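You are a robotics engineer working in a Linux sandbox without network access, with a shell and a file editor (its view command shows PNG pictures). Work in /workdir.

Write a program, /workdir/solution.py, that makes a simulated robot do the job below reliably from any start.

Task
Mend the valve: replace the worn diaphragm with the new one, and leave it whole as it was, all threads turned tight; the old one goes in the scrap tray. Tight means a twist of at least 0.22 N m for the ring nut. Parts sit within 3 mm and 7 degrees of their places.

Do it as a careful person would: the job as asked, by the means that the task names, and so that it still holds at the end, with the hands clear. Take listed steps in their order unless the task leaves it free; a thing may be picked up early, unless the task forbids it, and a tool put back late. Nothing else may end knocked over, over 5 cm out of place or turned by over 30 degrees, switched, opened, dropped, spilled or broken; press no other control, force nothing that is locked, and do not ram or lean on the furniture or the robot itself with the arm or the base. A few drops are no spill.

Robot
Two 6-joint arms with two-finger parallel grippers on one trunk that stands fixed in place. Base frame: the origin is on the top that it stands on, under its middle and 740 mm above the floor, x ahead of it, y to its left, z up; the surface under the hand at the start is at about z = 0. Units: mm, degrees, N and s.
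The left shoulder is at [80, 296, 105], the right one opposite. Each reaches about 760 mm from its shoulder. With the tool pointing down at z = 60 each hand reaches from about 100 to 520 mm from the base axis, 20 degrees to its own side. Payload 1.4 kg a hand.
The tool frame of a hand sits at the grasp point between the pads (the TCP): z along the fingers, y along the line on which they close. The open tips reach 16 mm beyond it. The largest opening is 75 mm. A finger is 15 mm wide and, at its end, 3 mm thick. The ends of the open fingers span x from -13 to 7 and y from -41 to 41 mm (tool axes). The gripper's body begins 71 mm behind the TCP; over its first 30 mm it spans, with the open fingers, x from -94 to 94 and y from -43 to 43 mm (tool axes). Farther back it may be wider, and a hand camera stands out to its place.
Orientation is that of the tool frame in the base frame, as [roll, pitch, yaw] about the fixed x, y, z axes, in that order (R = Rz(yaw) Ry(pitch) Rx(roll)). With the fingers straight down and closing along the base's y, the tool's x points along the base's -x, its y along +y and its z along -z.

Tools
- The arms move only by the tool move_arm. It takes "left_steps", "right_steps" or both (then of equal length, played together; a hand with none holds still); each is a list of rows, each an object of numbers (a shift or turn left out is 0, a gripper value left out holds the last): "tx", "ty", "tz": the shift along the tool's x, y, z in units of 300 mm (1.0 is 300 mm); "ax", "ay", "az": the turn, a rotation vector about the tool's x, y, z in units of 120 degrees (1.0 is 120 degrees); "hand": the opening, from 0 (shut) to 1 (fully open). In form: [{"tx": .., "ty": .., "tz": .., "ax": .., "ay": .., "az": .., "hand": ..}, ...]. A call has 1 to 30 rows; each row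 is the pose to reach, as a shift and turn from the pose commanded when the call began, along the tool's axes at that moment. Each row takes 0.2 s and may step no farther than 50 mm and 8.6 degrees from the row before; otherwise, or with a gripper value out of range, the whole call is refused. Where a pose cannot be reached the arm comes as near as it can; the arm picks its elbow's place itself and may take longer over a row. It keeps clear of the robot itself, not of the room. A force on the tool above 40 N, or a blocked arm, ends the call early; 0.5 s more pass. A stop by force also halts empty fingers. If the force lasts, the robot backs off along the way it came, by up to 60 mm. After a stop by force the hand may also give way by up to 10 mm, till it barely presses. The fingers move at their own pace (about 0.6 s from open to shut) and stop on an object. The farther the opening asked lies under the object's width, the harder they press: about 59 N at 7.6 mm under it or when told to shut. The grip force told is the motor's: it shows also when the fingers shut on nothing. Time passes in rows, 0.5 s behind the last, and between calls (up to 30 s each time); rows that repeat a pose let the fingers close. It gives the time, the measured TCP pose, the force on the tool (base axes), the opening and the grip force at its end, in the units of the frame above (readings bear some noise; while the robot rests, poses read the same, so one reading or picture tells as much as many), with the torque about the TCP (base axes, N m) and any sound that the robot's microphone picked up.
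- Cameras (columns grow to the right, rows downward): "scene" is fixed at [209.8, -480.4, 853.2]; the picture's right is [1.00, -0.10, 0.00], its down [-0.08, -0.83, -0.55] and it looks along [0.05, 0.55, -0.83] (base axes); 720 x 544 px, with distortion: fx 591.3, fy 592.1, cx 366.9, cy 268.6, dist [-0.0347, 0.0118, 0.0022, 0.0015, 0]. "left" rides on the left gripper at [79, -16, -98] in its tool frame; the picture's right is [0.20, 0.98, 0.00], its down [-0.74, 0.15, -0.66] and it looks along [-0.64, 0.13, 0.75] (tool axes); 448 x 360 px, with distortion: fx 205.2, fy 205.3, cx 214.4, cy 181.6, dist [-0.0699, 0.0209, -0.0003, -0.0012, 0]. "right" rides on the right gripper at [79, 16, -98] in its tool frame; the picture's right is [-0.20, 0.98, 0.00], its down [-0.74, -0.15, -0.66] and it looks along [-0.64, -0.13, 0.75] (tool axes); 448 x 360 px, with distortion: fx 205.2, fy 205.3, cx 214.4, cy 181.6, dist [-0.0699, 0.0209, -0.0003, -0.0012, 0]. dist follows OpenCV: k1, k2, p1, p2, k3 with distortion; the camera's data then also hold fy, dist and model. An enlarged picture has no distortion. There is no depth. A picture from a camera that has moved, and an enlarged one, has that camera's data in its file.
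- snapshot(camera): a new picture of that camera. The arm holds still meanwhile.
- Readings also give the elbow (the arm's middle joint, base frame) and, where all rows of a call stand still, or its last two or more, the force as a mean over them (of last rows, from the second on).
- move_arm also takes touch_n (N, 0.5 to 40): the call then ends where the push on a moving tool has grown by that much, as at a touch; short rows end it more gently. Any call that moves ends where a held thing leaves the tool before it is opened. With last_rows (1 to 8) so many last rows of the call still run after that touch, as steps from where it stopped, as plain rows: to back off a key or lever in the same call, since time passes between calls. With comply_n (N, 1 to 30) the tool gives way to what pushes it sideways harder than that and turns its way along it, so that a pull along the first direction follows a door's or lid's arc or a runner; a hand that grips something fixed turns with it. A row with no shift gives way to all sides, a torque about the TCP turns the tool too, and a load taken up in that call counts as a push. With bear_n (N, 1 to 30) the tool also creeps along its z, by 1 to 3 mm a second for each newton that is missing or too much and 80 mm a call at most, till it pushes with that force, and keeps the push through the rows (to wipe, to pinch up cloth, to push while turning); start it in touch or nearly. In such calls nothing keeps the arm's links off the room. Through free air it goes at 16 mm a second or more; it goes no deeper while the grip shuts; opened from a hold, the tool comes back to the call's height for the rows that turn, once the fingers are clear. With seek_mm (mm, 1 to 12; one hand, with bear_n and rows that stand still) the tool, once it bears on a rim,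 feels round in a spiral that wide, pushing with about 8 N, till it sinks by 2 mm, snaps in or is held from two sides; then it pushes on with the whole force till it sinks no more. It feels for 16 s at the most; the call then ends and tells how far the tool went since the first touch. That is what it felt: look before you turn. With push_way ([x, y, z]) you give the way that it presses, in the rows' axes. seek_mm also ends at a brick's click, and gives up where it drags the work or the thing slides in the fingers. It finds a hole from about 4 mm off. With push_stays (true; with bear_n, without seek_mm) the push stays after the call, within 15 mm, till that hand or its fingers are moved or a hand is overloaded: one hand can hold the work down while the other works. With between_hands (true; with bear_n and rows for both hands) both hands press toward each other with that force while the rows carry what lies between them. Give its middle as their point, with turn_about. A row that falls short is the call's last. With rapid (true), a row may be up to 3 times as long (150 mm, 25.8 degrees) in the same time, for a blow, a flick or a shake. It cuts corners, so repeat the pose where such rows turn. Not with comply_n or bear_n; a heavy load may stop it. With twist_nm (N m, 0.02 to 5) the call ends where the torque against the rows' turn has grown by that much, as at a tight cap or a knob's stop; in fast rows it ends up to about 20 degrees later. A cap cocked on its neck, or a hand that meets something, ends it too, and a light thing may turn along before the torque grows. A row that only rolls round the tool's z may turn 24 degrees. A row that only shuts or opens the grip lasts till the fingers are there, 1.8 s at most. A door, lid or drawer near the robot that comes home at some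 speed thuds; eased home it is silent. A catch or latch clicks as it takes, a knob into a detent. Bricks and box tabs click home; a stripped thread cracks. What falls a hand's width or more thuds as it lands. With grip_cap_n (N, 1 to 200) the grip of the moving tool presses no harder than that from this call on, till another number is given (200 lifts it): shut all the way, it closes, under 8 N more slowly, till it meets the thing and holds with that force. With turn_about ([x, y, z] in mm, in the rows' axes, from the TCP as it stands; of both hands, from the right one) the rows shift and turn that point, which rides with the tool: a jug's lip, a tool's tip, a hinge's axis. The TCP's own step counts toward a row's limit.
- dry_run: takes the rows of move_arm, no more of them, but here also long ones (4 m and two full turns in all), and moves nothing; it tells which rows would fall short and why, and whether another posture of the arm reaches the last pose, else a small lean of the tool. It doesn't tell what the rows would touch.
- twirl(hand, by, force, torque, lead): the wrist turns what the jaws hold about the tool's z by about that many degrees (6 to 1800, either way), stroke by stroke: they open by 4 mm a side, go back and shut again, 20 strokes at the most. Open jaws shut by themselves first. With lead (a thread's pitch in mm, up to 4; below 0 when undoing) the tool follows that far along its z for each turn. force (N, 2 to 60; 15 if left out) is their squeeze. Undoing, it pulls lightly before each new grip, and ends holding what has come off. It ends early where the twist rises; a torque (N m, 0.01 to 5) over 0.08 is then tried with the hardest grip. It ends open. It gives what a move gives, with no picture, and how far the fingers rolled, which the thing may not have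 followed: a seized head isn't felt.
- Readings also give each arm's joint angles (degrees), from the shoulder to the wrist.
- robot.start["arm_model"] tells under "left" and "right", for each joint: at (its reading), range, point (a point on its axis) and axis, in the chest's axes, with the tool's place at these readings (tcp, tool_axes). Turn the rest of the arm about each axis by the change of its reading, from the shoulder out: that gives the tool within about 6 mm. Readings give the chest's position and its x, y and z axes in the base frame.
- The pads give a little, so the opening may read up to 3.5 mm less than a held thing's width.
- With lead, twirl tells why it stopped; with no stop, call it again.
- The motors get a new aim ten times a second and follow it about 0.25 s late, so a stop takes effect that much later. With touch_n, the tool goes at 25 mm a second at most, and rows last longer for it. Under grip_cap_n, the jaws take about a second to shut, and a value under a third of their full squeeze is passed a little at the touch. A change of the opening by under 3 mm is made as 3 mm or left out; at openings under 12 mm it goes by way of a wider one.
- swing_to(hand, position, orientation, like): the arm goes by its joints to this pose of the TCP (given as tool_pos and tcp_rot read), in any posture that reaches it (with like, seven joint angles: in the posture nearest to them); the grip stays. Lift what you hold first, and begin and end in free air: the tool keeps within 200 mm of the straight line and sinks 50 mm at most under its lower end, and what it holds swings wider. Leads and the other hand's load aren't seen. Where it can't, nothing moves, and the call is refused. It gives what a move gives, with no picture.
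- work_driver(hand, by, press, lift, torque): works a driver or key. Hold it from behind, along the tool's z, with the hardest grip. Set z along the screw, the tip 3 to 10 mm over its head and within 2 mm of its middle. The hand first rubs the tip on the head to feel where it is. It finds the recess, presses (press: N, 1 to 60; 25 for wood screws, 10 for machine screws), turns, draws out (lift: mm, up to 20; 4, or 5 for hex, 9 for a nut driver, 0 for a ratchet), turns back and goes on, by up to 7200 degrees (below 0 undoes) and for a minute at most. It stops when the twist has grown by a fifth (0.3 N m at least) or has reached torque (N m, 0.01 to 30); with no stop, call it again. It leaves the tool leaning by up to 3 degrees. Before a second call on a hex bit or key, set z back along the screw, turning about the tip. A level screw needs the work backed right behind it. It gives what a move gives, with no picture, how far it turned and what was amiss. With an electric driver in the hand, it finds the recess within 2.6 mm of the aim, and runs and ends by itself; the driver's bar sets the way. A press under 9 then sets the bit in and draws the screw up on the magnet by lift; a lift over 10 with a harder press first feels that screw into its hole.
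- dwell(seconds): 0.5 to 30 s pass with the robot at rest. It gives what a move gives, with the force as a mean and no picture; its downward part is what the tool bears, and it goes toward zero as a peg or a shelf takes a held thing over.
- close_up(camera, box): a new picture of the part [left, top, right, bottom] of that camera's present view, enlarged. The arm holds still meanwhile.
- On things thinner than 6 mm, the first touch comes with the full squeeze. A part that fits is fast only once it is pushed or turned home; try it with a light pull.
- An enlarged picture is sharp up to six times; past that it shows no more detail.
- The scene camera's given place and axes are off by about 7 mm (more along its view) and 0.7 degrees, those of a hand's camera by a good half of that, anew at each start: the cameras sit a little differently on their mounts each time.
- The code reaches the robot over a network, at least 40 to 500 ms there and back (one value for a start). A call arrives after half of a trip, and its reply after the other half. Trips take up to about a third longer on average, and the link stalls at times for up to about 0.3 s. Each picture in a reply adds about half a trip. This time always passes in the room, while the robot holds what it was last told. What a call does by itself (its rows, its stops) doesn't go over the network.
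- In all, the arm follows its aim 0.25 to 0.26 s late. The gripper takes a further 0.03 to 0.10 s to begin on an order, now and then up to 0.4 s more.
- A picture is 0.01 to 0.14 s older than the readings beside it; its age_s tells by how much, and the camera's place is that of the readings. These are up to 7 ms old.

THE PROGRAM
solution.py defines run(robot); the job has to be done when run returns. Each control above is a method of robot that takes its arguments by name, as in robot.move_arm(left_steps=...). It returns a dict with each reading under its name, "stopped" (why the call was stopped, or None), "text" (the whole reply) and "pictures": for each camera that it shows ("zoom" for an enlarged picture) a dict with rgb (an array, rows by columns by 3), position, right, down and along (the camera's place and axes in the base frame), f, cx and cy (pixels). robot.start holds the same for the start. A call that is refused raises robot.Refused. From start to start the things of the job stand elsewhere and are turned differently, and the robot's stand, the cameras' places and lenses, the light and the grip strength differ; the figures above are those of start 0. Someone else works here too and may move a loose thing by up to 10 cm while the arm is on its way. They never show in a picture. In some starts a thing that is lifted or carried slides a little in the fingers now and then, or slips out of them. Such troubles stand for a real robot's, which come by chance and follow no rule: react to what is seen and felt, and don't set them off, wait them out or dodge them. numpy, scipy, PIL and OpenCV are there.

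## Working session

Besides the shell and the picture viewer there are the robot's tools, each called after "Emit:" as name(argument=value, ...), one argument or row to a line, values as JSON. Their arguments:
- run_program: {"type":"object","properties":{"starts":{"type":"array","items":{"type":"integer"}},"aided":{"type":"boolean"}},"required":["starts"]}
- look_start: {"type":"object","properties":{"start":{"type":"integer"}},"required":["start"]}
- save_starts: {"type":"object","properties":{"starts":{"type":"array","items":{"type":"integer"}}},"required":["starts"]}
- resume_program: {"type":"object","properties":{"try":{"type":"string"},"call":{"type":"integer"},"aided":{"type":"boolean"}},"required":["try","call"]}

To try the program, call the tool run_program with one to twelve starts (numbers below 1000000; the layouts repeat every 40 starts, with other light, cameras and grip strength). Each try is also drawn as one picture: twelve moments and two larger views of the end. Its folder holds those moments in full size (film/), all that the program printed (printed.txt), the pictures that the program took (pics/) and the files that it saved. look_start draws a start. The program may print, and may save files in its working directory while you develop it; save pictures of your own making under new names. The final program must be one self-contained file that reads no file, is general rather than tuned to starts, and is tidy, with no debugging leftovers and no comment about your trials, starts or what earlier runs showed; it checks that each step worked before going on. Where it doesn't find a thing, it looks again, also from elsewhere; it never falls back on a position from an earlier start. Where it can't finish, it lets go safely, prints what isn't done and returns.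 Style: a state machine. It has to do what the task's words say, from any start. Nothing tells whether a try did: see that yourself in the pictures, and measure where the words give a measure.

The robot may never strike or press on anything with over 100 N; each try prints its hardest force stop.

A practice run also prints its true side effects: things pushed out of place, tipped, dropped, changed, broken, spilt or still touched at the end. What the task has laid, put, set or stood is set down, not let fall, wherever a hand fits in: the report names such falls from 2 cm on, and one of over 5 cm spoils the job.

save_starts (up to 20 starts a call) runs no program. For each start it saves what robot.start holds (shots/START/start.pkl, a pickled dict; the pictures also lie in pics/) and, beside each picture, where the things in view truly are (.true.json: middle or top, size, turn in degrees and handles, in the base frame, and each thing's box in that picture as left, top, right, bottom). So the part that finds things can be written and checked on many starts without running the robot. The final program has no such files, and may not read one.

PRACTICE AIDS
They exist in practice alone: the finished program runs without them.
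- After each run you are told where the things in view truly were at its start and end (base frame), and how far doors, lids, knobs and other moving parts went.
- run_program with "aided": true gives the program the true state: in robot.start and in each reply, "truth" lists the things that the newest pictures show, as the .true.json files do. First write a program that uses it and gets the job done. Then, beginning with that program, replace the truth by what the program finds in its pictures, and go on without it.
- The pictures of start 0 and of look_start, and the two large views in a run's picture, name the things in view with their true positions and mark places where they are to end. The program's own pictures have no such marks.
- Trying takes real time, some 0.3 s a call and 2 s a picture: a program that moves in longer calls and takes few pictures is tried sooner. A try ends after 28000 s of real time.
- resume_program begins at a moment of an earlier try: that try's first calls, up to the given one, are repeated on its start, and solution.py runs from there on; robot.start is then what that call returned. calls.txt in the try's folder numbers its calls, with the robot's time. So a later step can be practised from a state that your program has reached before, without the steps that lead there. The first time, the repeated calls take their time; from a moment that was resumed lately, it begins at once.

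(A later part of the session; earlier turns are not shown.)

```bash
cd /workdir && cat src/c_arm.py src/d_bench.py
```

```text
# ----------------------------------------------------------------------------------- arms

FULL_OPENING = 75
LEAN = 15  # Leaning outward by this much, the hand reaches higher and its camera sees more.


class Arm:
    """One arm with its camera. Poses given to it are true ones; error maps its readings to those."""

    def __init__(self, robot, side):
        self.robot, self.side, self.reading = robot, side, robot.start
        model = robot.start["arm_model"][side]
        chest = np.array(robot.start["chest position"])
        turning = [i for i, axis in enumerate(model["axis"]) if length(axis) > 0.5]
        self.axes = np.array(model["axis"], float)[turning]
        self.axes /= np.linalg.norm(self.axes, axis=1, keepdims=True)
        self.pivots = np.array(model["point"])[turning] + chest
        self.limits = (np.array(model["range"]) - np.array(model["at"])[:, None])[turning]
        self.rest = pose(np.array(model["tcp"]) + chest,
                         Rotation.from_matrix(np.array(model["tool_axes"]).T).as_rotvec(degrees=True))
        self.base = self.pivots[0, :2]
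        self.foot = lathe([(72, 0), (72, 165)], "dark", self.base, 16)
        self.outward = np.sign(self.base[1])
        self.home = self.lookout(55 * self.outward)
        self.aim = self.read()
        self.error = np.zeros(6)
        self.gripped = None  # The opening at which the fingers took hold.
        self.eye = Camera(robot, side)
        self.mount = inverse(self.read()) @ self.eye.place

    # ---- what the readings tell

    def read(self):
        turn = Rotation.from_euler("xyz", self.reading[self.side + "_tcp_rot"], degrees=True)
        return pose(self.reading[self.side + "_tool_pos"], turn.as_rotvec(degrees=True))

    @property
    def opening(self):
        return self.reading[self.side + "_gripper_width"]

    @property
    def pinching(self):
        """Whether the fingers press on something."""
        return self.reading[self.side + "_finger_force"] > 3 and self.opening > 6

    @property
    def holding(self):
        """Whether they still press on what they gripped."""
        return self.gripped is not None and self.pinching and abs(self.opening - self.gripped) < 2.5

    @property
    def twist(self):
        return self.reading[self.side + "_torque"][2]

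    def heading(self, place):
        return bearing(np.asarray(place)[:2] - self.base)

    @property
    def wrist(self):
        """How far the hand is rolled out of the arm's plane, clockwise from above."""
        tool = self.tool
        return (self.heading(tool[:3, 3]) - bearing(tool[:3, 1]) + 270) % 360 - 180

    def lookout(self, heading):
        """A pose drawn back and high, from which the camera overlooks the mat."""
        return pose((*self.base, 0), (0, 0, heading)) @ tool_pose((190, 0, 190), 0, LEAN)

    def plane(self, frame):
        """Turns a step from the axes of the arm's plane, in which the error is kept, to the base's."""
        return np.kron(np.eye(2), pose(turn=(0, 0, self.heading(frame[:3, 3])))[:3, :3])

    @property
    def tool(self):
        read = self.read()
        return nudge(read, self.plane(read) @ self.error)

    @tool.setter
    def tool(self, true):
        read = self.read()
        self.error = self.plane(read).T @ gap(read, true)

    def as_read(self, frame):
        return nudge(frame, -self.plane(frame) @ self.error)

    @property
    def camera(self):
        self.eye.place = self.tool @ self.mount
        return self.eye

    def fingers(self):
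        return placed(finger_shape(self.opening), self.tool)

    def calibrate(self):
        """Find how the camera truly sits, by the finger tips that it sees. Returns whether it saw them."""
        shape = finger_shape(self.opening)
        picture = self.camera.close_up(apply(self.tool, corners_of(shape)), 9)
        guesses = [pose(depth * picture.place[:3, 2]) @ self.tool for depth in (0, -6, 6, -12, 12)]
        frames = [locate(picture, shape, guess, (5, 5, 5, 0.3, 0.3, 0.3), span=8)[0] for guess in guesses]
        scores = [agreement(picture, placed(shape, frame), ()) for frame in frames]
        dev_note("calibrate", np.array(scores), gap(np.eye(4), inverse(self.tool) @ frames[np.argmax(scores)]))  #DEV
        if max(scores) > 0.8:
            self.mount = inverse(frames[np.argmax(scores)]) @ self.tool @ self.mount
        return max(scores) > 0.8

    # ---- kinematics

    def room(self, frame):
        """Degrees left to the nearest joint limit at this pose; negative if it is out of reach."""
        goal, weights = self.as_read(frame), np.array([1, 1, 1, 3.5, 3.5, 3.5])
        angles = np.zeros(len(self.axes))
        angles[0] = (self.heading(goal[:3, 3]) - self.heading(self.rest[:3, 3])) * self.axes[0, 2]
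        for _ in range(25):
            link, axes, pivots = np.eye(4), [], []
            for axis, pivot, angle in zip(self.axes, self.pivots, angles):
                axes.append(link[:3, :3] @ axis)
                pivots.append(apply(link, pivot))
                link = link @ nudge(np.eye(4), np.r_[0, 0, 0, axis * angle], pivot)
            tool = link @ self.rest
            miss = gap(tool, goal) * weights
            if length(miss) < 0.5:
                return float(np.minimum(angles - self.limits[:, 0], self.limits[:, 1] - angles).min())
            slopes = np.c_[np.radians(np.cross(axes, tool[:3, 3] - pivots)), axes].T * weights[:, None]
            change = np.linalg.solve(slopes.T @ slopes + 0.01 * np.eye(len(angles)), slopes.T @ miss)
            angles += change * min(1, 30 / abs(change).max())
        return -90.0

    def can_go(self, *frames):
        """Whether the robot finds a way through these poses that keeps the arm clear of itself."""
        rows = [self.row(self.as_read(frame)) for frame in frames]
        return "fall short" not in self.robot.dry_run(**{self.side + "_steps": rows})["text"]

    # ---- motion

    def row(self, aim, opening=None):
        step = gap(np.eye(4), inverse(self.aim) @ aim) / (300, 300, 300, 120, 120, 120)
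        row = dict(zip(("tx", "ty", "tz", "ax", "ay", "az"), map(float, step)))
        return row if opening is None else {**row, "hand": min(opening / FULL_OPENING, 1.0)}

    def send(self, rows, aim, **options):
        """Play rows that end at the aim. The arm may fall short, so the aim is kept near the reading."""
        self.reading = self.robot.move_arm(**{self.side + "_steps": rows}, **options)
        lag = gap(self.read(), aim)
        dev_move(self, rows, options, lag)  #DEV
        lag *= np.repeat([3 / max(3, length(lag[:3])), 1 / max(1, length(lag[3:]))], 3)
        self.aim = nudge(self.read(), lag)
        if self.gripped is not None and not self.holding:
            self.gripped = None
            return "its hold is lost"
        return self.reading["stopped"]

    def steer(self, aims, pace=40, opening=None, **options):
        """Move through the aims at so many mm a row. Returns why the arm was stopped, if it was."""
        path, last = [], self.aim
        for aim in aims:
            step = gap(last, aim)
            count = max(1, int(np.ceil(max(length(step[:3]) / pace, length(step[3:]) / 7))))
            path += [nudge(last, step * (k + 1) / count) for k in range(count)]
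            last = aim
        for first in range(0, len(path), 24):
            part = path[first:first + 24]
            stopped = self.send([self.row(aim, opening) for aim in part], part[-1], **options)
            if stopped or length(gap(self.read(), part[-1])[:3]) > 32:
                return stopped or "fell short"
        return None

    def go(self, *frames, **options):
        """Move through poses in free air."""
        self.check(self.steer([self.as_read(frame) for frame in frames], **options))

    def check(self, stopped):
        if stopped:
            raise Trouble(f"the {self.side} arm was stopped: {stopped}")

    def shift(self, step, **options):
        """Move the aim by a step, so that the joints' lag stays as it is."""
        return self.steer([nudge(self.aim, np.asarray(step, float))], **options)

    def settle(self, goal, tolerances, point=np.eye(4), tries=3, detour=(0, 0, 0)):
        """Bring a frame that rides with the tool to the goal, within tolerances sideways and in height.

        The joints stick, but they lag alike when they come from the same side. So a fine
        correction comes in from a detour (outward, across, up), taken only along the axes that are off.
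        """
        for attempt in range(tries):
            frame = self.tool @ point
            plane, miss = self.plane(frame), gap(frame, goal)
            outward, across, up = abs(plane.T @ miss)[:3] > np.repeat(tolerances, (2, 1))
            askew = length(miss[3:5]) > 2
            if not (outward or across or up or askew):
                return
            axes = np.array([outward or up or askew, across or askew, outward or up or askew])
            step = plane.T @ miss * np.r_[axes, askew, askew, 0] * (1 if attempt < 2 else 0.7)
            aim = nudge(self.aim, plane @ step, frame[:3, 3])
            aside = pose(plane[:3, :3] @ (axes * detour)) @ aim
            self.check(self.steer([aside, aside, aim] if np.any(detour) else [aim], pace=10))

    def inch(self, distance):
        """Shift the jaws' middle finely along the tool's y, creeping across the arm's plane, where it sticks least."""
        start, across = self.read(), self.plane(self.tool)[:, 1]
        way = across * np.sign(across[:3] @ start[:3, 1])
        for _ in range(30):
            left = distance - (inverse(start) @ self.read())[1, 3]
            if abs(left) < 0.08:
                return
            self.check(self.shift(way * (0.3 * np.sign(left) + 0.6 * left)))

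    def glide(self, goal, point=np.eye(4), **options):
        """Take a frame that rides with the tool straight up or down, making up for its drift on the way."""
        strides = int(abs(gap(self.tool @ point, goal)[2]) / 22) + 1
        for left in range(strides, 0, -1):
            step = gap(self.tool @ point, goal) * (0.7, 0.7, 1 / left, 0, 0, 0)
            height = self.aim[2, 3] + step[2]
            stopped = self.shift(step, pace=4, **options)
            if stopped or abs(self.read()[2, 3] - height) > 13:
                return stopped or "held back"
        return None

    def bear(self, force):
        """Creep down, for a few centimetres at most, until the tool presses with this force."""
        down = [-float(axis) for axis in self.tool[2, :3]]
        self.check(self.send([self.row(self.aim)] * 10, self.aim, bear_n=force, push_way=down))

    def roll(self, angle, pace=22, **options):
        """Turn about the tool's z, clockwise from above, at so many degrees a row."""
        count = int(abs(angle) / pace) + 1
        rows = [{"az": angle * (k + 1) / count / 120} for k in range(count)]
        return self.send(rows, self.aim @ pose(turn=(0, 0, angle)), **options)

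    def grip(self, force):
        self.send([self.row(self.aim, 0)], self.aim, grip_cap_n=force)
        self.gripped = self.opening

    def open(self, opening):
        self.gripped = None
        self.send([self.row(self.aim, opening)], self.aim)


# ------------------------------------------------------------------------------ the things

@dataclass(eq=False)
class Thing:
    """Something to be found by its colour. Its frame lies in the middle of its foot."""
    name: str
    shape: list
    colour: str
    turns: tuple = (0,)  # The turns about its z that are tried when it is sought.
    frame: np.ndarray = None
    seated: bool = False  # Whether it sits in the valve.

    @property
    def twirl(self):
        """How far its turn about z is left free in a fit."""
        return 15 if len(self.turns) > 1 else 0.01

    @property
    def top(self):
        return max(s.corners[:, 2].max() for s in self.shape)

    def solids(self):
        return [] if self.frame is None else placed(self.shape, self.frame)


@dataclass(eq=False)
class Part(Thing):
    """A part of the valve, or the parts that are carried together."""
    width: float = 0  # Between the fingers.
    opening: float = 0  # Of the fingers, to pass over it.
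    slack: float = 16  # By how much the fingers open to let it go.
    grip: float = 0  # Height of the grasp above its foot.
    seat: float = 0  # Height of its foot in the valve.
    entry: float = 0  # Height of its foot when it has just come clear of the valve.
    hanging: list = None  # Its shape in the air, where that differs.
    holder: Arm = None
    hold: np.ndarray = None  # Its frame in the holder's tool frame.

    @property
    def hover(self):
        """How far above the grasp the finger tips are well clear of it."""
        return self.top + 40 - self.grip

    @property
    def slid(self):
        """Whether it hangs too low in the fingers to be carried safely."""
        return inverse(self.hold)[2, 3] > self.grip + 5

    def fills(self, arm):
        return arm.holding and abs(arm.opening - self.width) < 4

    def planned_hold(self, lean):
        return inverse(tool_pose((-3, 0, self.grip), 0, lean))

    def solids(self):
        return placed(self.hanging or self.shape, self.holder.tool @ self.hold) if self.holder else super().solids()


def diaphragm(name, colour):
    return Part(name, diaphragm_shape(colour), colour, width=13.5, opening=30, slack=9, grip=27, seat=62, entry=70)


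class Obstacles:
    """Solids as the upright prisms that hold them."""

    def __init__(self, solids):
        self.prisms = [(ConvexHull(s.corners[:, :2]).equations, s.corners[:, 2].max()) for s in solids]

    def gaps(self, points):
        """How far each point lies beside and above each prism."""
        beside = [(points[:, :2] @ edges[:, :2].T + edges[:, 2]).max(axis=1) for edges, _ in self.prisms]
        return np.array(beside), np.array([points[:, 2] - top for _, top in self.prisms])

    def clearance(self, points):
        return np.maximum(*self.gaps(points)).min()

    def lift(self, points):
        """How far the points must rise to pass well over everything near them."""
        beside, above = self.gaps(points)
        return np.max(18 - above[beside < 25], initial=0)


# ------------------------------------------------------------------------------- the bench

FOUND, SPOTTED = 0.55, 0.62  # The share of an outline that must be seen, where it is expected and elsewhere.
CELL = 10
CELLS = np.stack(np.meshgrid(np.arange(0, 600, CELL), np.arange(-650, 650, CELL), 0), axis=-1)[:, :, 0]


class Bench:
    """What is known of the things on the mat, and how the arms get about among them."""

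    def __init__(self, robot):
        self.arms = [Arm(robot, "left"), Arm(robot, "right")]
        self.scene = Camera(robot, "scene")
        self.body = Thing("valve body", BODY, "steel")
        self.tray = Thing("scrap tray", TRAY, "brass", turns=tuple(range(0, 180, 30)))
        self.worn, self.new = diaphragm("worn diaphragm", "brown"), diaphragm("new diaphragm", "white")
        self.piston = Part("piston", PISTON + placed(SPRING, pose((0, 0, 22))), "brass",
                           width=27.5, opening=50, grip=19, seat=76, entry=88)
        self.cylinder = Part("air cylinder", CYLINDER + NUT, "blue", width=36.5, opening=66, grip=45, seat=70,
                             entry=133, hanging=CYLINDER + placed(NUT, pose((0, 0, NUT_TIGHT - 70))))
        self.parts = [self.worn, self.new, self.piston, self.cylinder]
        self.bare = np.zeros(CELLS.shape[:2], bool)
        self.fitter = None  # The arm that works at the valve.

    def load(self, arm):
        return next((part for part in self.parts if part.holder is arm), None)

    def solids(self, *but):
        return [s for thing in (self.body, self.tray, *self.parts) if thing not in but for s in thing.solids()]

    def obstacles(self, *but):
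        """The things and the robot's stand, but for these things and the feet of these arms."""
        return Obstacles(self.solids(*but) + [TRUNK] + [arm.foot for arm in self.arms if arm not in but])

    def around(self, thing):
        """Everything else that a picture of the thing may show."""
        return self.solids(thing) + [s for arm in self.arms for s in arm.fingers()]

    def in_valve(self, height):
        """The frame on the valve's axis at this height."""
        place = self.body.frame[:2, 3]
        return pose((*place, height), (0, 0, self.fitter.heading(place)))

    def seat(self, part):
        part.frame, part.seated, part.holder = self.in_valve(part.seat), True, None

    # ---- finding things

    def measure(self, camera, shape, guess, spread, others, span=0):
        """The shape's pose in a close-up of where it should be; None if it is not seen there."""
        picture = camera.close_up(apply(guess, corners_of(shape)), 6 + span)
        found, score = locate(picture, shape, guess, spread, others, span) if picture else (None, 0)
        return found if score > FOUND else None

    def sight(self, arm, doubt=1):
        """Correct the arm's readings by a look at the valve's body."""
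        for doubt in (doubt, 3 * doubt):
            found = self.measure(arm.camera, BODY, self.body.frame, np.repeat((3, 1), 3) * doubt,
                                 self.around(self.body), span=4 * doubt)
            if found is not None:
                arm.tool = self.body.frame @ inverse(found) @ arm.tool
                return
        raise Trouble("the valve is not seen")

    def spot(self, camera, thing, picture=None, doubt=1):
        """Seek the thing all over the camera's view. Returns whether it was found."""
        picture, others = picture or camera.snapshot(), self.around(thing)
        spread = np.r_[np.array([15, 15, 4, 1.5, 1.5]) * doubt, thing.twirl]
        span = 10 + np.ptp(corners_of(thing.shape), axis=0).max() / 8
        for place in patches(picture, thing.shape, thing.colour, others)[:3]:
            guesses = [pose(place, (0, 0, turn)) for turn in thing.turns]
            zoom = camera.close_up(np.vstack([apply(guess, corners_of(thing.shape)) for guess in guesses]), span)
            fits = [locate(zoom, thing.shape, guess, spread, others, span) for guess in guesses if zoom]
            frame, score = max(fits, key=lambda fit: fit[1], default=(None, 0))
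            dev_spot(camera, thing, place, frame, score)  #DEV
            if score > SPOTTED:
                thing.frame = frame
                return True
        return False

    def sweep(self):
        """The hands' cameras, each when it has come to its next point of view."""
        for arm in sorted(self.arms, key=lambda arm: self.load(arm) is not None):
            for swing in (-60, -5, 50):
                self.travel(arm, arm.lookout(swing * arm.outward))
                yield arm.camera

    def seek(self, thing, doubt=1):
        """Seek the thing from all points of view. Returns whether it was found."""
        return any(self.spot(camera, thing, doubt=doubt) for camera in chain([self.scene], self.sweep(), [self.scene]))

    def search(self, thing, doubt=1):
        if not self.seek(thing, doubt):
            raise Trouble(f"the {thing.name} is not found")

    def find_valve(self):
        """Find the whole valve, choose the arm for it, and level both arms' readings by it."""
        self.body.frame = None
        for part in self.parts:
            part.frame = None
        shape = BODY + placed(self.cylinder.hanging, pose((0, 0, self.cylinder.seat)))
        valve = Thing("valve", shape, "blue", turns=tuple(range(0, 180, 30)))
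        self.search(valve, doubt=3)
        place = valve.frame[:2, 3]
        self.arms.sort(key=lambda arm: length(place - arm.base))
        self.fitter = self.arms[0]
        for arm in reversed(self.arms):
            self.travel(arm, arm.lookout(arm.heading(place)))
            if self.spot(arm.camera, valve, doubt=3):
                tip = np.degrees(np.cross(valve.frame[:3, 2], (0, 0, 1)))
                level = upright(nudge(valve.frame, np.r_[0, 0, 0, tip], arm.tool[:3, 3]))
                arm.tool = level @ inverse(valve.frame) @ arm.tool
            elif arm is self.fitter:
                raise Trouble("the valve is not seen from close by")
        self.body.frame = level
        for part in (self.worn, self.piston, self.cylinder):
            self.seat(part)

    def survey(self):
        """Note from all points of view where the mat is bare, and find the tray and the new diaphragm."""
        for camera in self.sweep():
            picture = camera.snapshot()
            self.bare |= picture.shows_mat(CELLS)
            for thing in (self.tray, self.new):
                if thing.frame is None:
                    self.spot(camera, thing, picture)
        for thing in (self.tray, self.new):
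            if thing.frame is None:
                self.search(thing, doubt=2)

    # ---- choosing poses and ways

    def stance(self, arm, part, hold, place, *but):
        """The best frame for the part to stand in at this place while it is held like this, or None."""
        obstacles, hand = self.obstacles(part, *but), hand_points(part.opening)
        sight_line = np.linspace((0, 0, 12), apply(inverse(hold), arm.mount[:3, 3]), 12)[1:]

        def cost(roll):
            frame = pose(place, (0, 0, arm.heading(place) + roll))
            clearance = obstacles.clearance(apply(frame @ inverse(hold), hand))
            return abs(roll) / 10 - min(clearance, 22) - min(obstacles.clearance(apply(frame, sight_line)), 14)

        frames = (pose(place, (0, 0, arm.heading(place) + roll)) for roll in sorted(range(-80, 81, 20), key=cost))
        return next((frame for frame in frames if self.has_room(arm, part, hold, frame, *but)), None)

    def has_room(self, arm, part, hold, frame, *but):
        """Whether the hand can come down on the part in this frame. Close to the arm's foot, the robot is asked."""
        high, low = (raised(frame, height) @ inverse(hold) for height in (part.hover + 15, 0))
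        hand = apply(low, hand_points(part.opening))
        if self.obstacles(part, arm, *but).clearance(hand) < 3 or min(arm.room(high), arm.room(low)) < 4:
            return False
        closer = pose(arm.plane(low)[:3, :3] @ (-7, 0, 0))
        return (Obstacles([arm.foot]).clearance(hand) > 3
                or arm.can_go(*self.way(arm, high)[1::2], closer @ high, closer @ low))

    def fitting(self, arm, part, hold):
        """The part's frame on its seat, if it can be worked there while it is held like this; else None."""
        heights = (part.seat, part.entry + 12)
        if arm is self.fitter and all(arm.room(self.in_valve(z) @ inverse(hold)) > 1 for z in heights):
            return self.in_valve(part.seat)
        return None

    def free_spot(self, part, takers):
        """A frame on the bare mat where the part can be set down, and taken up again by these arms."""
        arm, cells = part.holder, CELLS.reshape(-1, 3)
        apart = self.obstacles(part).gaps(cells)[0].min(axis=0)
        known = ndimage.median_filter(self.bare, 3) | (apart < 35).reshape(self.bare.shape)
        room = ndimage.distance_transform_edt(np.pad(known, 1))[1:-1, 1:-1] * CELL
        bare = room.ravel()
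        merit = np.minimum(apart, 100) - 0.2 * np.linalg.norm(cells - (arm.tool @ part.hold)[:3, 3], axis=1)
        for user in {arm, *takers}:
            outward = cells[:, :2] - user.base
            reach = np.linalg.norm(outward, axis=1)
            merit -= np.maximum(235 - reach, 0) + 0.3 * np.maximum(reach - 310, 0) + 2 * np.maximum(reach - 460, 0)
            # The gripper's body overhangs the spot on its outward side.
            beyond = (cells[:, :2] - cells[0, :2] + 45 * outward / np.maximum(reach, 1)[:, None]) / CELL
            bare = np.minimum(bare, ndimage.map_coordinates(room, beyond.T[::-1], order=1) - 15)
        merit += np.minimum(bare, 80)
        merit[(bare < 40) | (apart < 45)] = -np.inf
        for index in np.argsort(-merit)[:120:3]:
            frame = self.stance(arm, part, part.hold, cells[index]) if np.isfinite(merit[index]) else None
            if frame is not None and all(self.stance(taker, part, part.planned_hold(LEAN), cells[index]) is not None
                                         for taker in takers):
                return frame
        raise Trouble(f"there is no free spot for the {part.name}")

    def way(self, arm, goal):
        """Poses along the straight line to the goal, but wide of the arm's base and over what is in between.

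        A part is carried as low as that allows.
        """
        start, part = arm.tool, self.load(arm)
        points = hand_points(arm.opening)
        if part:
            points = np.vstack([points, apply(inverse(start), corners_of(part.solids()))[::4]])
        obstacles = self.obstacles(part, arm)
        ends = [end[:3, 3] - (*arm.base, 0) for end in (start, goal)]
        radii, distance = [length(end[:2]) for end in ends], length(ends[1] - ends[0])
        first, last = (pose(turn=(0, 0, -bearing(end))) @ frame for end, frame in zip(ends, (start, goal)))
        frames = []
        for share in np.linspace(0, 1, 3 + int(distance / 22)):
            place = ends[0] + share * (ends[1] - ends[0])
            frame = nudge(first, share * gap(first, last))
            height = min(start[2, 3], goal[2, 3]) if part and 0 < share < 1 else place[2]
            nearest = min(230, max(radii), radii[0] + share * distance, radii[1] + (1 - share) * distance)
            frame[:3, 3] = max(length(place[:2]), nearest), 0, height
            frames.append(pose((*arm.base, 0), (0, 0, bearing(place))) @ frame)
        heights = np.array([frame[2, 3] + obstacles.lift(apply(frame, points)) for frame in frames])
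        heights = np.minimum(np.maximum.accumulate(heights), np.maximum.accumulate(heights[::-1])[::-1])
        heights = np.maximum(heights, np.r_[heights[:1], heights[:-1]].clip(max=heights[1:].max()))
        return [raised(frame, height - frame[2, 3]) for frame, height in zip(frames, heights)]

    def travel(self, arm, goal, opening=None):
        """Take the hand through free air to the goal, with the other arm out of its way."""
        self.go_home(*(other for other in self.arms if other is not arm))
        self.cross(arm, goal, opening)

    def cross(self, arm, goal, opening=None):
        first, *way = self.way(arm, goal)
        if first[2, 3] > arm.tool[2, 3] + 8:
            arm.go(first, pace=20)
        arm.go(*way, opening=opening)
        if way[-1][2, 3] > goal[2, 3] + 5:
            arm.go(goal, pace=20)

    def go_home(self, *arms):
        for arm in arms:
            if length(gap(arm.tool, arm.home)[:3]) > 40:
                self.cross(arm, arm.home)
```

```bash
cd /workdir && cat src/e_job.py
```

```text
# ------------------------------------------------------------------------ handling the parts

class Handling(Bench):
    """Taking parts up and putting them down."""

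    def review(self, arm, thing, span):
        """Look again at a thing near the hand. Returns whether it is where it was; if not, it is sought."""
        if thing.seated:
            self.sight(arm, span / 4)
            return True
        spread = (span, span, min(span / 2, 6), 1.5, 1.5, thing.twirl)
        found = self.measure(arm.camera, thing.shape, thing.frame, spread, self.around(thing), span)
        if found is not None:
            thing.frame = found
        elif not self.spot(arm.camera, thing):
            self.search(thing)
        return found is not None

    def feel(self, part):
        if not part.fills(part.holder):
            raise Trouble(f"the {part.name} has left the fingers")

    def check_hold(self, part):
        """Make sure that the part is in the fingers, and see how it sits there; it may have slid or swung."""
        arm = part.holder
        self.feel(part)
        shape, others, held = part.hanging or part.shape, self.around(part), arm.tool @ part.hold
        picture = arm.camera.close_up(apply(held, corners_of(shape)), 16)
        best, score = held, agreement(picture, placed(shape, held), others)
        slides = [(slide, (1, 0.5, 6, 1, 6, 0.01), 5) for slide in (2, 11, 20, 29)]
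        for slide, spread, span in [(0, (1, 0.5, 1, 1, 2, 0.01), 0), *slides, (0, (7, 0.5, 7, 2, 12, 0.01), 12)]:
            frame, _ = locate(picture, shape, raised(held, -slide), spread, others, span)
            rival = agreement(picture, placed(shape, frame), others)
            # Depth shows poorly, so a fit far from the known hold has to be clearly better.
            if rival > score + (0.12 if span else 0):
                best, score = frame, rival
            if score > 0.72:
                break
        dev_note("hold", np.array([score]), gap(np.eye(4), inverse(held) @ best), slide, span)  #DEV
        if score < FOUND:
            raise Trouble(f"the {part.name} is not seen in the fingers")
        part.hold = inverse(arm.tool) @ best

    def grasps(self, part):
        """Each arm, hold and frame in which the part can be taken; the handiest first."""
        for arm, lean in product(self.arms, (LEAN, 3, 27, -12, -25)):
            hold = part.planned_hold(lean)
            frame = self.fitting(arm, part, hold) if part.seated else self.stance(arm, part, hold, part.frame[:3, 3])
            if frame is not None:
                yield arm, hold, frame

    def pick(self, part, arm, hold, frame):
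        """Take the part up. If it is not where it was thought, only find it anew; if it slides, put it back."""
        def stand():
            """The part's frame, stood upright about the place where the pads will lie."""
            pads = np.array([0, 0, part.grip - 10])
            return pose(apply(part.frame, pads) - pads, (0, 0, bearing(frame[:3, 0])))

        self.travel(arm, raised(stand(), part.hover) @ inverse(hold), part.opening)
        if not (self.review(arm, part, span=16) and (part.seated or self.has_room(arm, part, hold, stand()))):
            return
        arm.go(raised(stand(), 12) @ inverse(hold), pace=5, touch_n=15)
        if not self.review(arm, part, span=4):
            return
        arm.check(arm.shift(gap(arm.tool @ hold, stand()) * (1, 1, 1, 0, 0, 0), pace=5, touch_n=15))
        arm.settle(stand(), (1.3, 2.6), hold, tries=2)
        arm.grip(25)
        seated, part.seated = part.seated, False
        part.holder, part.hold = arm, inverse(arm.tool) @ stand()
        part.hold[1, 3] = 0
        self.feel(part)
        if seated:
            self.draw_out(part)
            return
        arm.check(arm.shift((0, 0, 32, 0, 0, 0), pace=8))
        self.check_hold(part)
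        if part.slid:
            self.set_down(part, stand())

    def draw_out(self, part):
        """Lift the gripped part out of the valve. If it is held back or slides, it is left on its seat."""
        arm = part.holder
        held_back = arm.glide(self.in_valve(part.entry + 12), part.hold, touch_n=20) and part.fills(arm)
        if not held_back:
            self.check_hold(part)
        if held_back or part.slid:
            arm.glide(self.in_valve(part.seat), part.hold, touch_n=12)
            arm.bear(3)
            self.let_go(part)
            self.seat(part)
        if held_back:
            raise Stuck(f"the {part.name} is held back")

    def fetch(self, part, target):
        """Get the part into a hand for which target(arm, hold) gives a frame, and return that frame.

        Where one grasp does not serve at both ends, the part is set down on the way.
        """
        for _ in range(8):
            if part.holder:
                frame = target(part.holder, part.hold)
                if frame is not None:
                    return frame
                self.park(part, [arm for arm in self.arms if target(arm, part.planned_hold(LEAN)) is not None][:1])
                continue
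            grasps = list(self.grasps(part))
            if not grasps:
                raise Trouble(f"the {part.name} cannot be reached")
            self.pick(part, *next((grasp for grasp in grasps if target(*grasp[:2]) is not None), grasps[0]))
        raise Trouble(f"the {part.name} could not be fetched")

    def let_go(self, part):
        arm = part.holder
        part.frame, part.holder = arm.tool @ part.hold, None
        arm.open(part.width + part.slack)
        arm.check(arm.shift((0, 0, part.hover + 8, 0, 0, 0), pace=8))

    def set_down(self, part, frame):
        """Lower the part from just above the frame until it is felt to stand, and let go."""
        arm = part.holder
        self.check_hold(part)
        arm.go(raised(frame, 10) @ inverse(part.hold), pace=10)
        arm.bear(3)
        self.feel(part)
        dev_note("stands", gap(frame, arm.tool @ part.hold))  #DEV
        if gap(frame, arm.tool @ part.hold)[2] > 10:
            raise Trouble(f"the {part.name} does not come to stand")
        self.let_go(part)

    def park(self, part, takers):
        arm, frame = part.holder, self.free_spot(part, takers)
        self.travel(arm, raised(frame, 30) @ inverse(part.hold))
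        self.set_down(part, frame)
        self.review(arm, part, span=8)

    def take_out(self, part):
        """Stand a part of the valve on the mat."""
        self.fetch(part, lambda arm, hold: hold)
        self.park(part, [self.fitter])

    def scrap(self, part):
        """Stand the part in the tray."""
        tray = self.tray

        def floor():
            return tray.frame[:3, 3] + (0, 0, TRAY_FLOOR)

        for _ in range(6):
            if not part.holder and (abs(apply(inverse(tray.frame), part.frame[:3, 3])) < (50, 40, 25)).all():
                return
            frame = self.fetch(part, lambda arm, hold: self.stance(arm, part, hold, floor(), tray))
            arm = part.holder
            self.travel(arm, raised(frame, tray.top + 18) @ inverse(part.hold))
            if self.review(arm, tray, span=20):
                frame[:3, 3] = floor()
                arm.go(raised(frame, tray.top + 10) @ inverse(part.hold), pace=10)
                self.set_down(part, frame)
                if not self.review(arm, tray, span=12):
                    self.search(part)
        raise Trouble(f"the {part.name} does not get into the tray")

    def line_up(self, part, entry):
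        """Bring the held part to this frame over the valve, by looks at both."""
        arm = part.holder
        for _ in range(5):
            self.sight(arm)
            self.check_hold(part)
            miss = gap(arm.tool @ part.hold, entry)
            if length(miss[:2]) < 1 and abs(miss[2]) < 3.5 and length(miss[3:5]) < 2.5:
                return
            arm.settle(entry, (0.8, 3), part.hold, tries=6, detour=(0, 7, 7))

    def fit(self, part):
        """Put the part on its seat in the valve.

        If it catches on the rim, draw it back and aim anew; if that does not help, set it down for a new grasp.
        """
        seat = self.fetch(part, lambda arm, hold: self.fitting(arm, part, hold))
        arm, entry = self.fitter, self.in_valve(part.entry + 5)
        self.travel(arm, raised(entry, 7) @ inverse(part.hold))
        allowance = np.eye(4)
        for _ in range(3):
            self.line_up(part, allowance @ entry)
            if not arm.glide(allowance @ seat, part.hold, touch_n=12):
                arm.bear(4)
            self.sight(arm)
            self.feel(part)
            miss = gap(arm.tool @ part.hold, seat)
            dev_note("seated miss", miss)  #DEV
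            if abs(miss[2]) < 2.5 and length(miss[:2]) < 5:
                break
            allowance = pose((*np.clip(0.7 * miss[:2], -1.5, 1.5), 0))
            arm.glide(raised(entry, 7), part.hold)
        else:
            self.park(part, [arm])
            raise Trouble(f"the {part.name} does not go home")
        self.let_go(part)
        self.seat(part)
        self.sight(arm)
        found = self.measure(arm.camera, part.shape, part.frame, (2, 2, 3, 3, 3, 0.01), self.around(part), 4)
        dev_note("released", None if found is None else gap(part.frame, found))  #DEV
        if found is not None and (found[2, 3] > part.seat + 4 or tilt(found) > 7):
            part.frame = found
            raise Trouble(f"the {part.name} sits askew")

    def check_spring(self):
        arm = self.fitter
        self.travel(arm, self.in_valve(165) @ tool_pose((0, 0, 0), 0, LEAN))
        self.sight(arm, 2)
        coils = apply(self.piston.frame, list(product(range(-6, 7, 2), range(-6, 7, 2), range(38, 49))))
        picture = arm.camera.close_up(coils, 15)
        dev_note("spring", picture.shows_mat(coils).mean())  #DEV
        if picture.shows_mat(coils).mean() > 0.85:
            raise Trouble("the spring is not on the piston")

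    # ---- after trouble

    def free_hand(self, arm):
        """Open and raise the hand, unless it has a sound hold of a part. What it held counts as lost."""
        part = self.load(arm)
        if part:
            with suppress(Trouble):
                self.check_hold(part)
                return
            if arm.pinching:
                arm.glide(upright(arm.tool @ part.hold), part.hold, touch_n=12)
            part.frame, part.holder = None, None
        arm.open(arm.opening + 14)
        arm.shift((0, 0, max(170 - arm.tool[2, 3], 0), 0, 0, 0), pace=12)
        if part and length(gap(arm.tool, self.body.frame)[:2]) < 30:
            self.look_in_valve(part)

    def look_in_valve(self, part):
        """Seek the part on its seat and on the rim above it. Returns whether it is there."""
        arm = self.fitter
        self.travel(arm, arm.lookout(arm.heading(self.body.frame[:3, 3])))
        self.sight(arm, 3)
        for height in np.linspace(part.seat, part.entry, 3):
            found = self.measure(arm.camera, part.shape, self.in_valve(height), (4, 4, 6, 10, 10, 0.01),
                                 self.around(part), span=12)
            if found is not None and length(gap(found, self.body.frame)[:2]) < 15:
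                part.frame, part.seated = found, True
                dev_note("in valve", part.name, gap(self.in_valve(part.seat), found))  #DEV
                return True
        return False

    def take_stock(self):
        """Seek each part that is lost, or in whose place the scene camera shows nothing but mat."""
        picture = self.scene.snapshot()
        around = np.array([(x, y, 10) for x, y in product(range(-30, 31, 4), repeat=2)])
        for part in self.parts:
            if part.holder or part.seated:
                continue
            if part.frame is None or picture.shows_mat(part.frame[:3, 3] + around).mean() > 0.96:
                part.frame = None
                if not (self.seek(part, doubt=2) or self.look_in_valve(part)):
                    raise Trouble(f"the {part.name} is not found")

    def empty_hands(self):
        """Set down what is held: on a free spot, or else right where it is."""
        for part in self.parts:
            with suppress(Trouble):
                if part.holder:
                    self.park(part, [])
            with suppress(Trouble):
                if part.holder:
                    part.holder.glide(upright(part.holder.tool @ part.hold), part.hold, touch_n=12)
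                    self.let_go(part)


# ---------------------------------------------------------------------------------- the nut

class Nut:
    """Turning the ring nut, with the fingers reaching down on both sides of the cylinder."""

    STROKE = 110  # The wrist rolls this far to each side.
    PITCH = 1.5
    OPENING = 72

    def __init__(self, bench):
        self.bench, self.arm = bench, bench.fitter
        self.level = NUT_TIGHT + 24.5  # Of the TCP: the tips reach the nut, and the jaws' slides clear the cylinder.
        self.lift = 13  # So much higher, the tips shut on the cylinder instead.
        self.free_twists = [0.1]  # What the twist has read while the nut ran freely.

    def over(self, height, roll=0, lean=0):
        return self.bench.in_valve(height) @ tool_pose((0, 0, 0), -roll, lean)

    @contextmanager
    def straddled(self):
        bench, arm = self.bench, self.arm
        above = self.over(bench.cylinder.seat + bench.cylinder.top + 40, lean=LEAN)
        bench.travel(arm, above, FULL_OPENING)
        bench.sight(arm, 3)
        try:
            arm.go(self.over(115), pace=5, touch_n=15)
            bench.sight(arm)
            arm.settle(self.over(115), (1.5, 4), tries=2)
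            arm.check(arm.glide(self.over(self.level + 2), touch_n=15))
            bench.sight(arm)
            yield
        finally:
            self.release(arm.wrist)
            arm.go(self.over(115, arm.wrist), pace=8)
            arm.roll(-arm.wrist)
            arm.go(above, pace=12)

    def release(self, roll):
        """Let go of the nut and roll the wrist to this angle.

        Above the nut's level a joint's end may cut the roll short; it is then finished lower down.
        """
        arm = self.arm
        if arm.opening < self.OPENING - 5:
            arm.open(self.OPENING)
        for again in (False, True, True):
            if abs(roll - arm.wrist) < (8 if again else 3):
                return
            if again or arm.tool[2, 3] < self.level - 2:
                arm.shift((0, 0, self.level - arm.tool[2, 3], 0, 0, 0))
            arm.roll(roll - arm.wrist)
        if abs(roll - arm.wrist) > 8:
            raise Trouble("the wrist does not roll")

    def grip(self, roll, force):
        """Take a new grip with the wrist rolled so far: higher if the jaws are blocked, lower if they pass over."""
        arm = self.arm
        for _ in range(3):
            self.release(roll)
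            arm.settle(self.over(self.level, roll), (1.3, 2.2))
            arm.grip(force)
            if 50 < arm.opening < 57:
                return
            self.level += 3 if arm.opening > 50 else -3
            dev_note("level", self.level)  #DEV
        raise Trouble("the fingers missed the nut")

    def where(self):
        """The nut's pose, seen with the fingers open beside it."""
        bench = self.bench
        self.release(0)
        bench.sight(self.arm)
        others = bench.around(bench.cylinder) + placed(CYLINDER, bench.cylinder.frame)
        guess = bench.in_valve((NUT_TIGHT + NUT_FREE) / 2)
        found = bench.measure(self.arm.camera, NUT, guess, (1, 1, 4, 2, 2, 0.01), others, span=6)
        if found is None:
            raise Trouble("the nut is not seen")
        dev_note("nut", found[:3, 3], tilt(found))  #DEV
        return found

    def is_free(self, height):
        """Whether the gripped nut, thought to be at this height, is near the thread's end and follows a light pull."""
        if height < NUT_FREE - 0.8:
            return False
        arm, goal = self.arm, self.arm.aim[2, 3] + 14
        arm.shift((0, 0, 14, 0, 0, 0), pace=5)
        free = goal - arm.read()[2, 3] < 8.7
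        dev_note("short by", goal - arm.read()[2, 3])  #DEV
        if free:
            arm.shift((0, 0, 8, 0, 0, 0), pace=5)
        arm.shift((0, 0, -22 if free else -14, 0, 0, 0), pace=5)
        return free

    def undo(self):
        arm, rise = self.arm, self.PITCH * self.STROKE / 360
        with self.straddled():
            height = self.where()[2, 3]
            self.grip(self.STROKE, 40)
            for _ in range(24):
                if self.is_free(height):
                    return
                if arm.wrist < -self.STROKE / 2:
                    self.grip(self.STROKE, 25)
                arm.check(arm.roll(-self.STROKE))
                arm.shift((0, 0, rise, 0, 0, 0))
                height += rise
        raise Trouble("the nut does not come off")

    def run_down(self):
        """Screw the nut on until it resists. Returns whether it is seen to be down by then."""
        arm = self.arm
        for stroke in range(12):
            self.grip(-self.STROKE, 25)
            if stroke == 0:
                arm.shift((0, 0, -4, 0, 0, 0))
            if arm.roll(2 * self.STROKE, pace=12, twist_nm=0.2):
                found = self.where()
                return found[2, 3] < NUT_TIGHT + 2 and tilt(found) < 4
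            self.free_twists.append(arm.twist)
        raise Trouble("the nut does not take the thread")

    def pull_up(self):
        """Creep on until the twist is well over what the nut needs to be tight."""
        self.grip(-self.STROKE, 32)
        twists = []  #DEV
        for _ in range(70):
            self.arm.roll(3)
            twists.append(self.arm.twist - np.median(self.free_twists))  #DEV
            if self.arm.twist - np.median(self.free_twists) > TIGHT_TWIST + TWIST_MARGIN:
                dev_note("pulled", len(twists), (100 * np.array(twists[-16:])).round().astype(int), "%.2f" % np.mean(twists[-11:][:5]))  #DEV
                return
        raise Trouble("the nut does not get tight")

    def beside_barrel(self, roll):
        self.release(roll)
        self.arm.settle(self.over(self.level + self.lift, roll), (1.5, 2))

    def offsets(self):
        """How far the cylinder is seen beside the nut's middle, and the nut beside the jaws' middle."""
        arm, guess = self.arm, self.bench.in_valve(NUT_TIGHT)
        barrel = placed(CYLINDER, pose((0, 0, self.bench.cylinder.seat - NUT_TIGHT)))
        picture = arm.camera.close_up(apply(guess, [*corners_of(NUT), (0, 0, 40)]), 6)
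        both, score = locate(picture, NUT + barrel, guess, (3, 3, 3, 1.5, 1.5, 0.01), arm.fingers(), span=4)
        if score < FOUND:
            raise Trouble("the cylinder is not seen in the nut")
        frames = (locate(picture, shape, both, (1, 1, 1, 2, 2, 0.01), arm.fingers() + placed(other, both))[0]
                  for shape, other in ((NUT, barrel), (barrel, NUT)))
        nut, cylinder = (apply(inverse(arm.tool) @ frame, (0, 0, 17)) for frame in frames)
        sideways = np.cross((0, 0, 1), arm.mount[:3, 3] - nut)
        dev_note("offsets", "%.2f %.2f score %.2f" % ((cylinder - nut) @ sideways / length(sideways), nut[1], score))  #DEV
        return (cylinder - nut) @ sideways / length(sideways), nut[1]

    def centre(self):
        """Push the loose cylinder to the nut's middle by shutting the jaws lightly on it, from two sides in turn."""
        arm, other = self.arm, np.inf
        for roll in (-45, 45) * 6:
            self.beside_barrel(roll)
            off, step = self.offsets()
            if np.hypot(off, other) < 0.18:
                return
            for _ in range(6):
                if abs(off) < 0.12:
                    break
                arm.inch(step)
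                arm.grip(6)
                on_nut = arm.opening > 45
                arm.open(58)
                if on_nut:
                    self.lift += 3
                    break
                off = self.offsets()[0]
                step = -off
            other = off

    def is_centred(self):
        offs = []
        for roll in (45, -45):
            self.beside_barrel(roll)
            offs.append(self.offsets()[0])
        dev_note("at last", np.round(offs, 2))  #DEV
        return length(offs) < 0.27

    def tighten(self):
        """Returns whether the nut is tight and right down; if it is not, it has jammed.

        Over a cylinder that stands off centre, the nut misses its seat and binds on the flange.
        So it is eased, the cylinder is centred, and only then is it pulled up.
        """
        with self.straddled():
            if not any(self.run_down() for _ in range(3)):
                return False
            for _ in range(4):
                self.grip(self.STROKE / 2, 40)
                self.arm.check(self.arm.roll(-self.STROKE))
                with suppress(Trouble):
                    self.centre()
                self.pull_up()
                with suppress(Trouble):
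                    if self.is_centred():
                        break
            return True


# ---------------------------------------------------------------------------------- the job

class State(Enum):
    """The steps of the job in their order, each named by what it leaves done."""
    SURVEY = "things found"
    UNDO_NUT = "ring nut undone"
    LIFT_CYLINDER = "air cylinder taken off"
    LIFT_PISTON = "piston and spring taken out"
    SCRAP_DIAPHRAGM = "worn diaphragm in the scrap tray"
    FIT_DIAPHRAGM = "new diaphragm fitted"
    FIT_PISTON = "piston fitted"
    CHECK_SPRING = "spring in place"
    FIT_CYLINDER = "air cylinder fitted"
    TIGHTEN_NUT = "ring nut tight"
    WITHDRAW = "hands clear"
    DONE = None

    def onward(self):
        """This state and those that follow it."""
        states = list(State)
        return states[states.index(self):]


class Job:
    """The state machine. A step that meets trouble is tried again from what is then seen."""

    TRIES = 5

    def __init__(self, robot):
        self.bench, self.troubles = Handling(robot), (Trouble, robot.Refused)
        self.state, self.failures = State.SURVEY, Counter()

    def run(self):
        while self.state is not State.DONE:
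            dev_state(self)  #DEV
            try:
                self.step()
                print("Done:", self.state.value)
                self.state = self.state.onward()[1]
            except self.troubles as trouble:
                print("Trouble:", trouble)
                dev_trouble(self)  #DEV
                self.state = self.recover(trouble)

    def step(self):
        bench = self.bench
        if self.state not in (State.SURVEY, State.WITHDRAW):
            bench.take_stock()
        {
            State.SURVEY: self.survey,
            State.UNDO_NUT: lambda: Nut(bench).undo(),
            State.LIFT_CYLINDER: lambda: bench.take_out(bench.cylinder),
            State.LIFT_PISTON: lambda: bench.take_out(bench.piston),
            State.SCRAP_DIAPHRAGM: lambda: bench.scrap(bench.worn),
            State.FIT_DIAPHRAGM: lambda: bench.fit(bench.new),
            State.FIT_PISTON: lambda: bench.fit(bench.piston),
            State.CHECK_SPRING: bench.check_spring,
            State.FIT_CYLINDER: lambda: bench.fit(bench.cylinder),
            State.TIGHTEN_NUT: self.tighten,
            State.WITHDRAW: lambda: bench.go_home(*bench.arms),
        }[self.state]()

    def survey(self):
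        bench = self.bench
        bench.go_home(*bench.arms)
        for arm in bench.arms:
            if not arm.calibrate():
                bench.travel(arm, arm.lookout(0))
                if not arm.calibrate():
                    raise Trouble(f"the {arm.side} camera does not show its fingers")
        bench.find_valve()
        bench.survey()

    def tighten(self):
        nut = Nut(self.bench)
        if not nut.tighten():
            nut.undo()
            raise Jammed("the nut jammed before it was down")

    def recover(self, trouble):
        """Free the hands, and return the state to go on with."""
        self.failures[self.state] += 1
        self.free_hands()
        if self.failures[self.state] >= self.TRIES:
            self.give_up()
            return State.DONE
        if isinstance(trouble, Stuck) and self.state is State.LIFT_CYLINDER:
            return State.UNDO_NUT
        return State.FIT_CYLINDER if isinstance(trouble, Jammed) else self.state

    def free_hands(self):
        for arm in self.bench.arms:
            with suppress(*self.troubles):
                self.bench.free_hand(arm)

    def give_up(self):
        bench = self.bench
        for action in (bench.empty_hands, self.free_hands, lambda: bench.go_home(*bench.arms)):
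            with suppress(*self.troubles):
                action()
        print("Not done:", "; ".join(state.value for state in self.state.onward()[:-1]))


def run(robot):
    robot = DevRobot(robot)  #DEV
    if DEV.get("resume"): return dev_resume(robot).run()  #DEV
    Job(robot).run()
```

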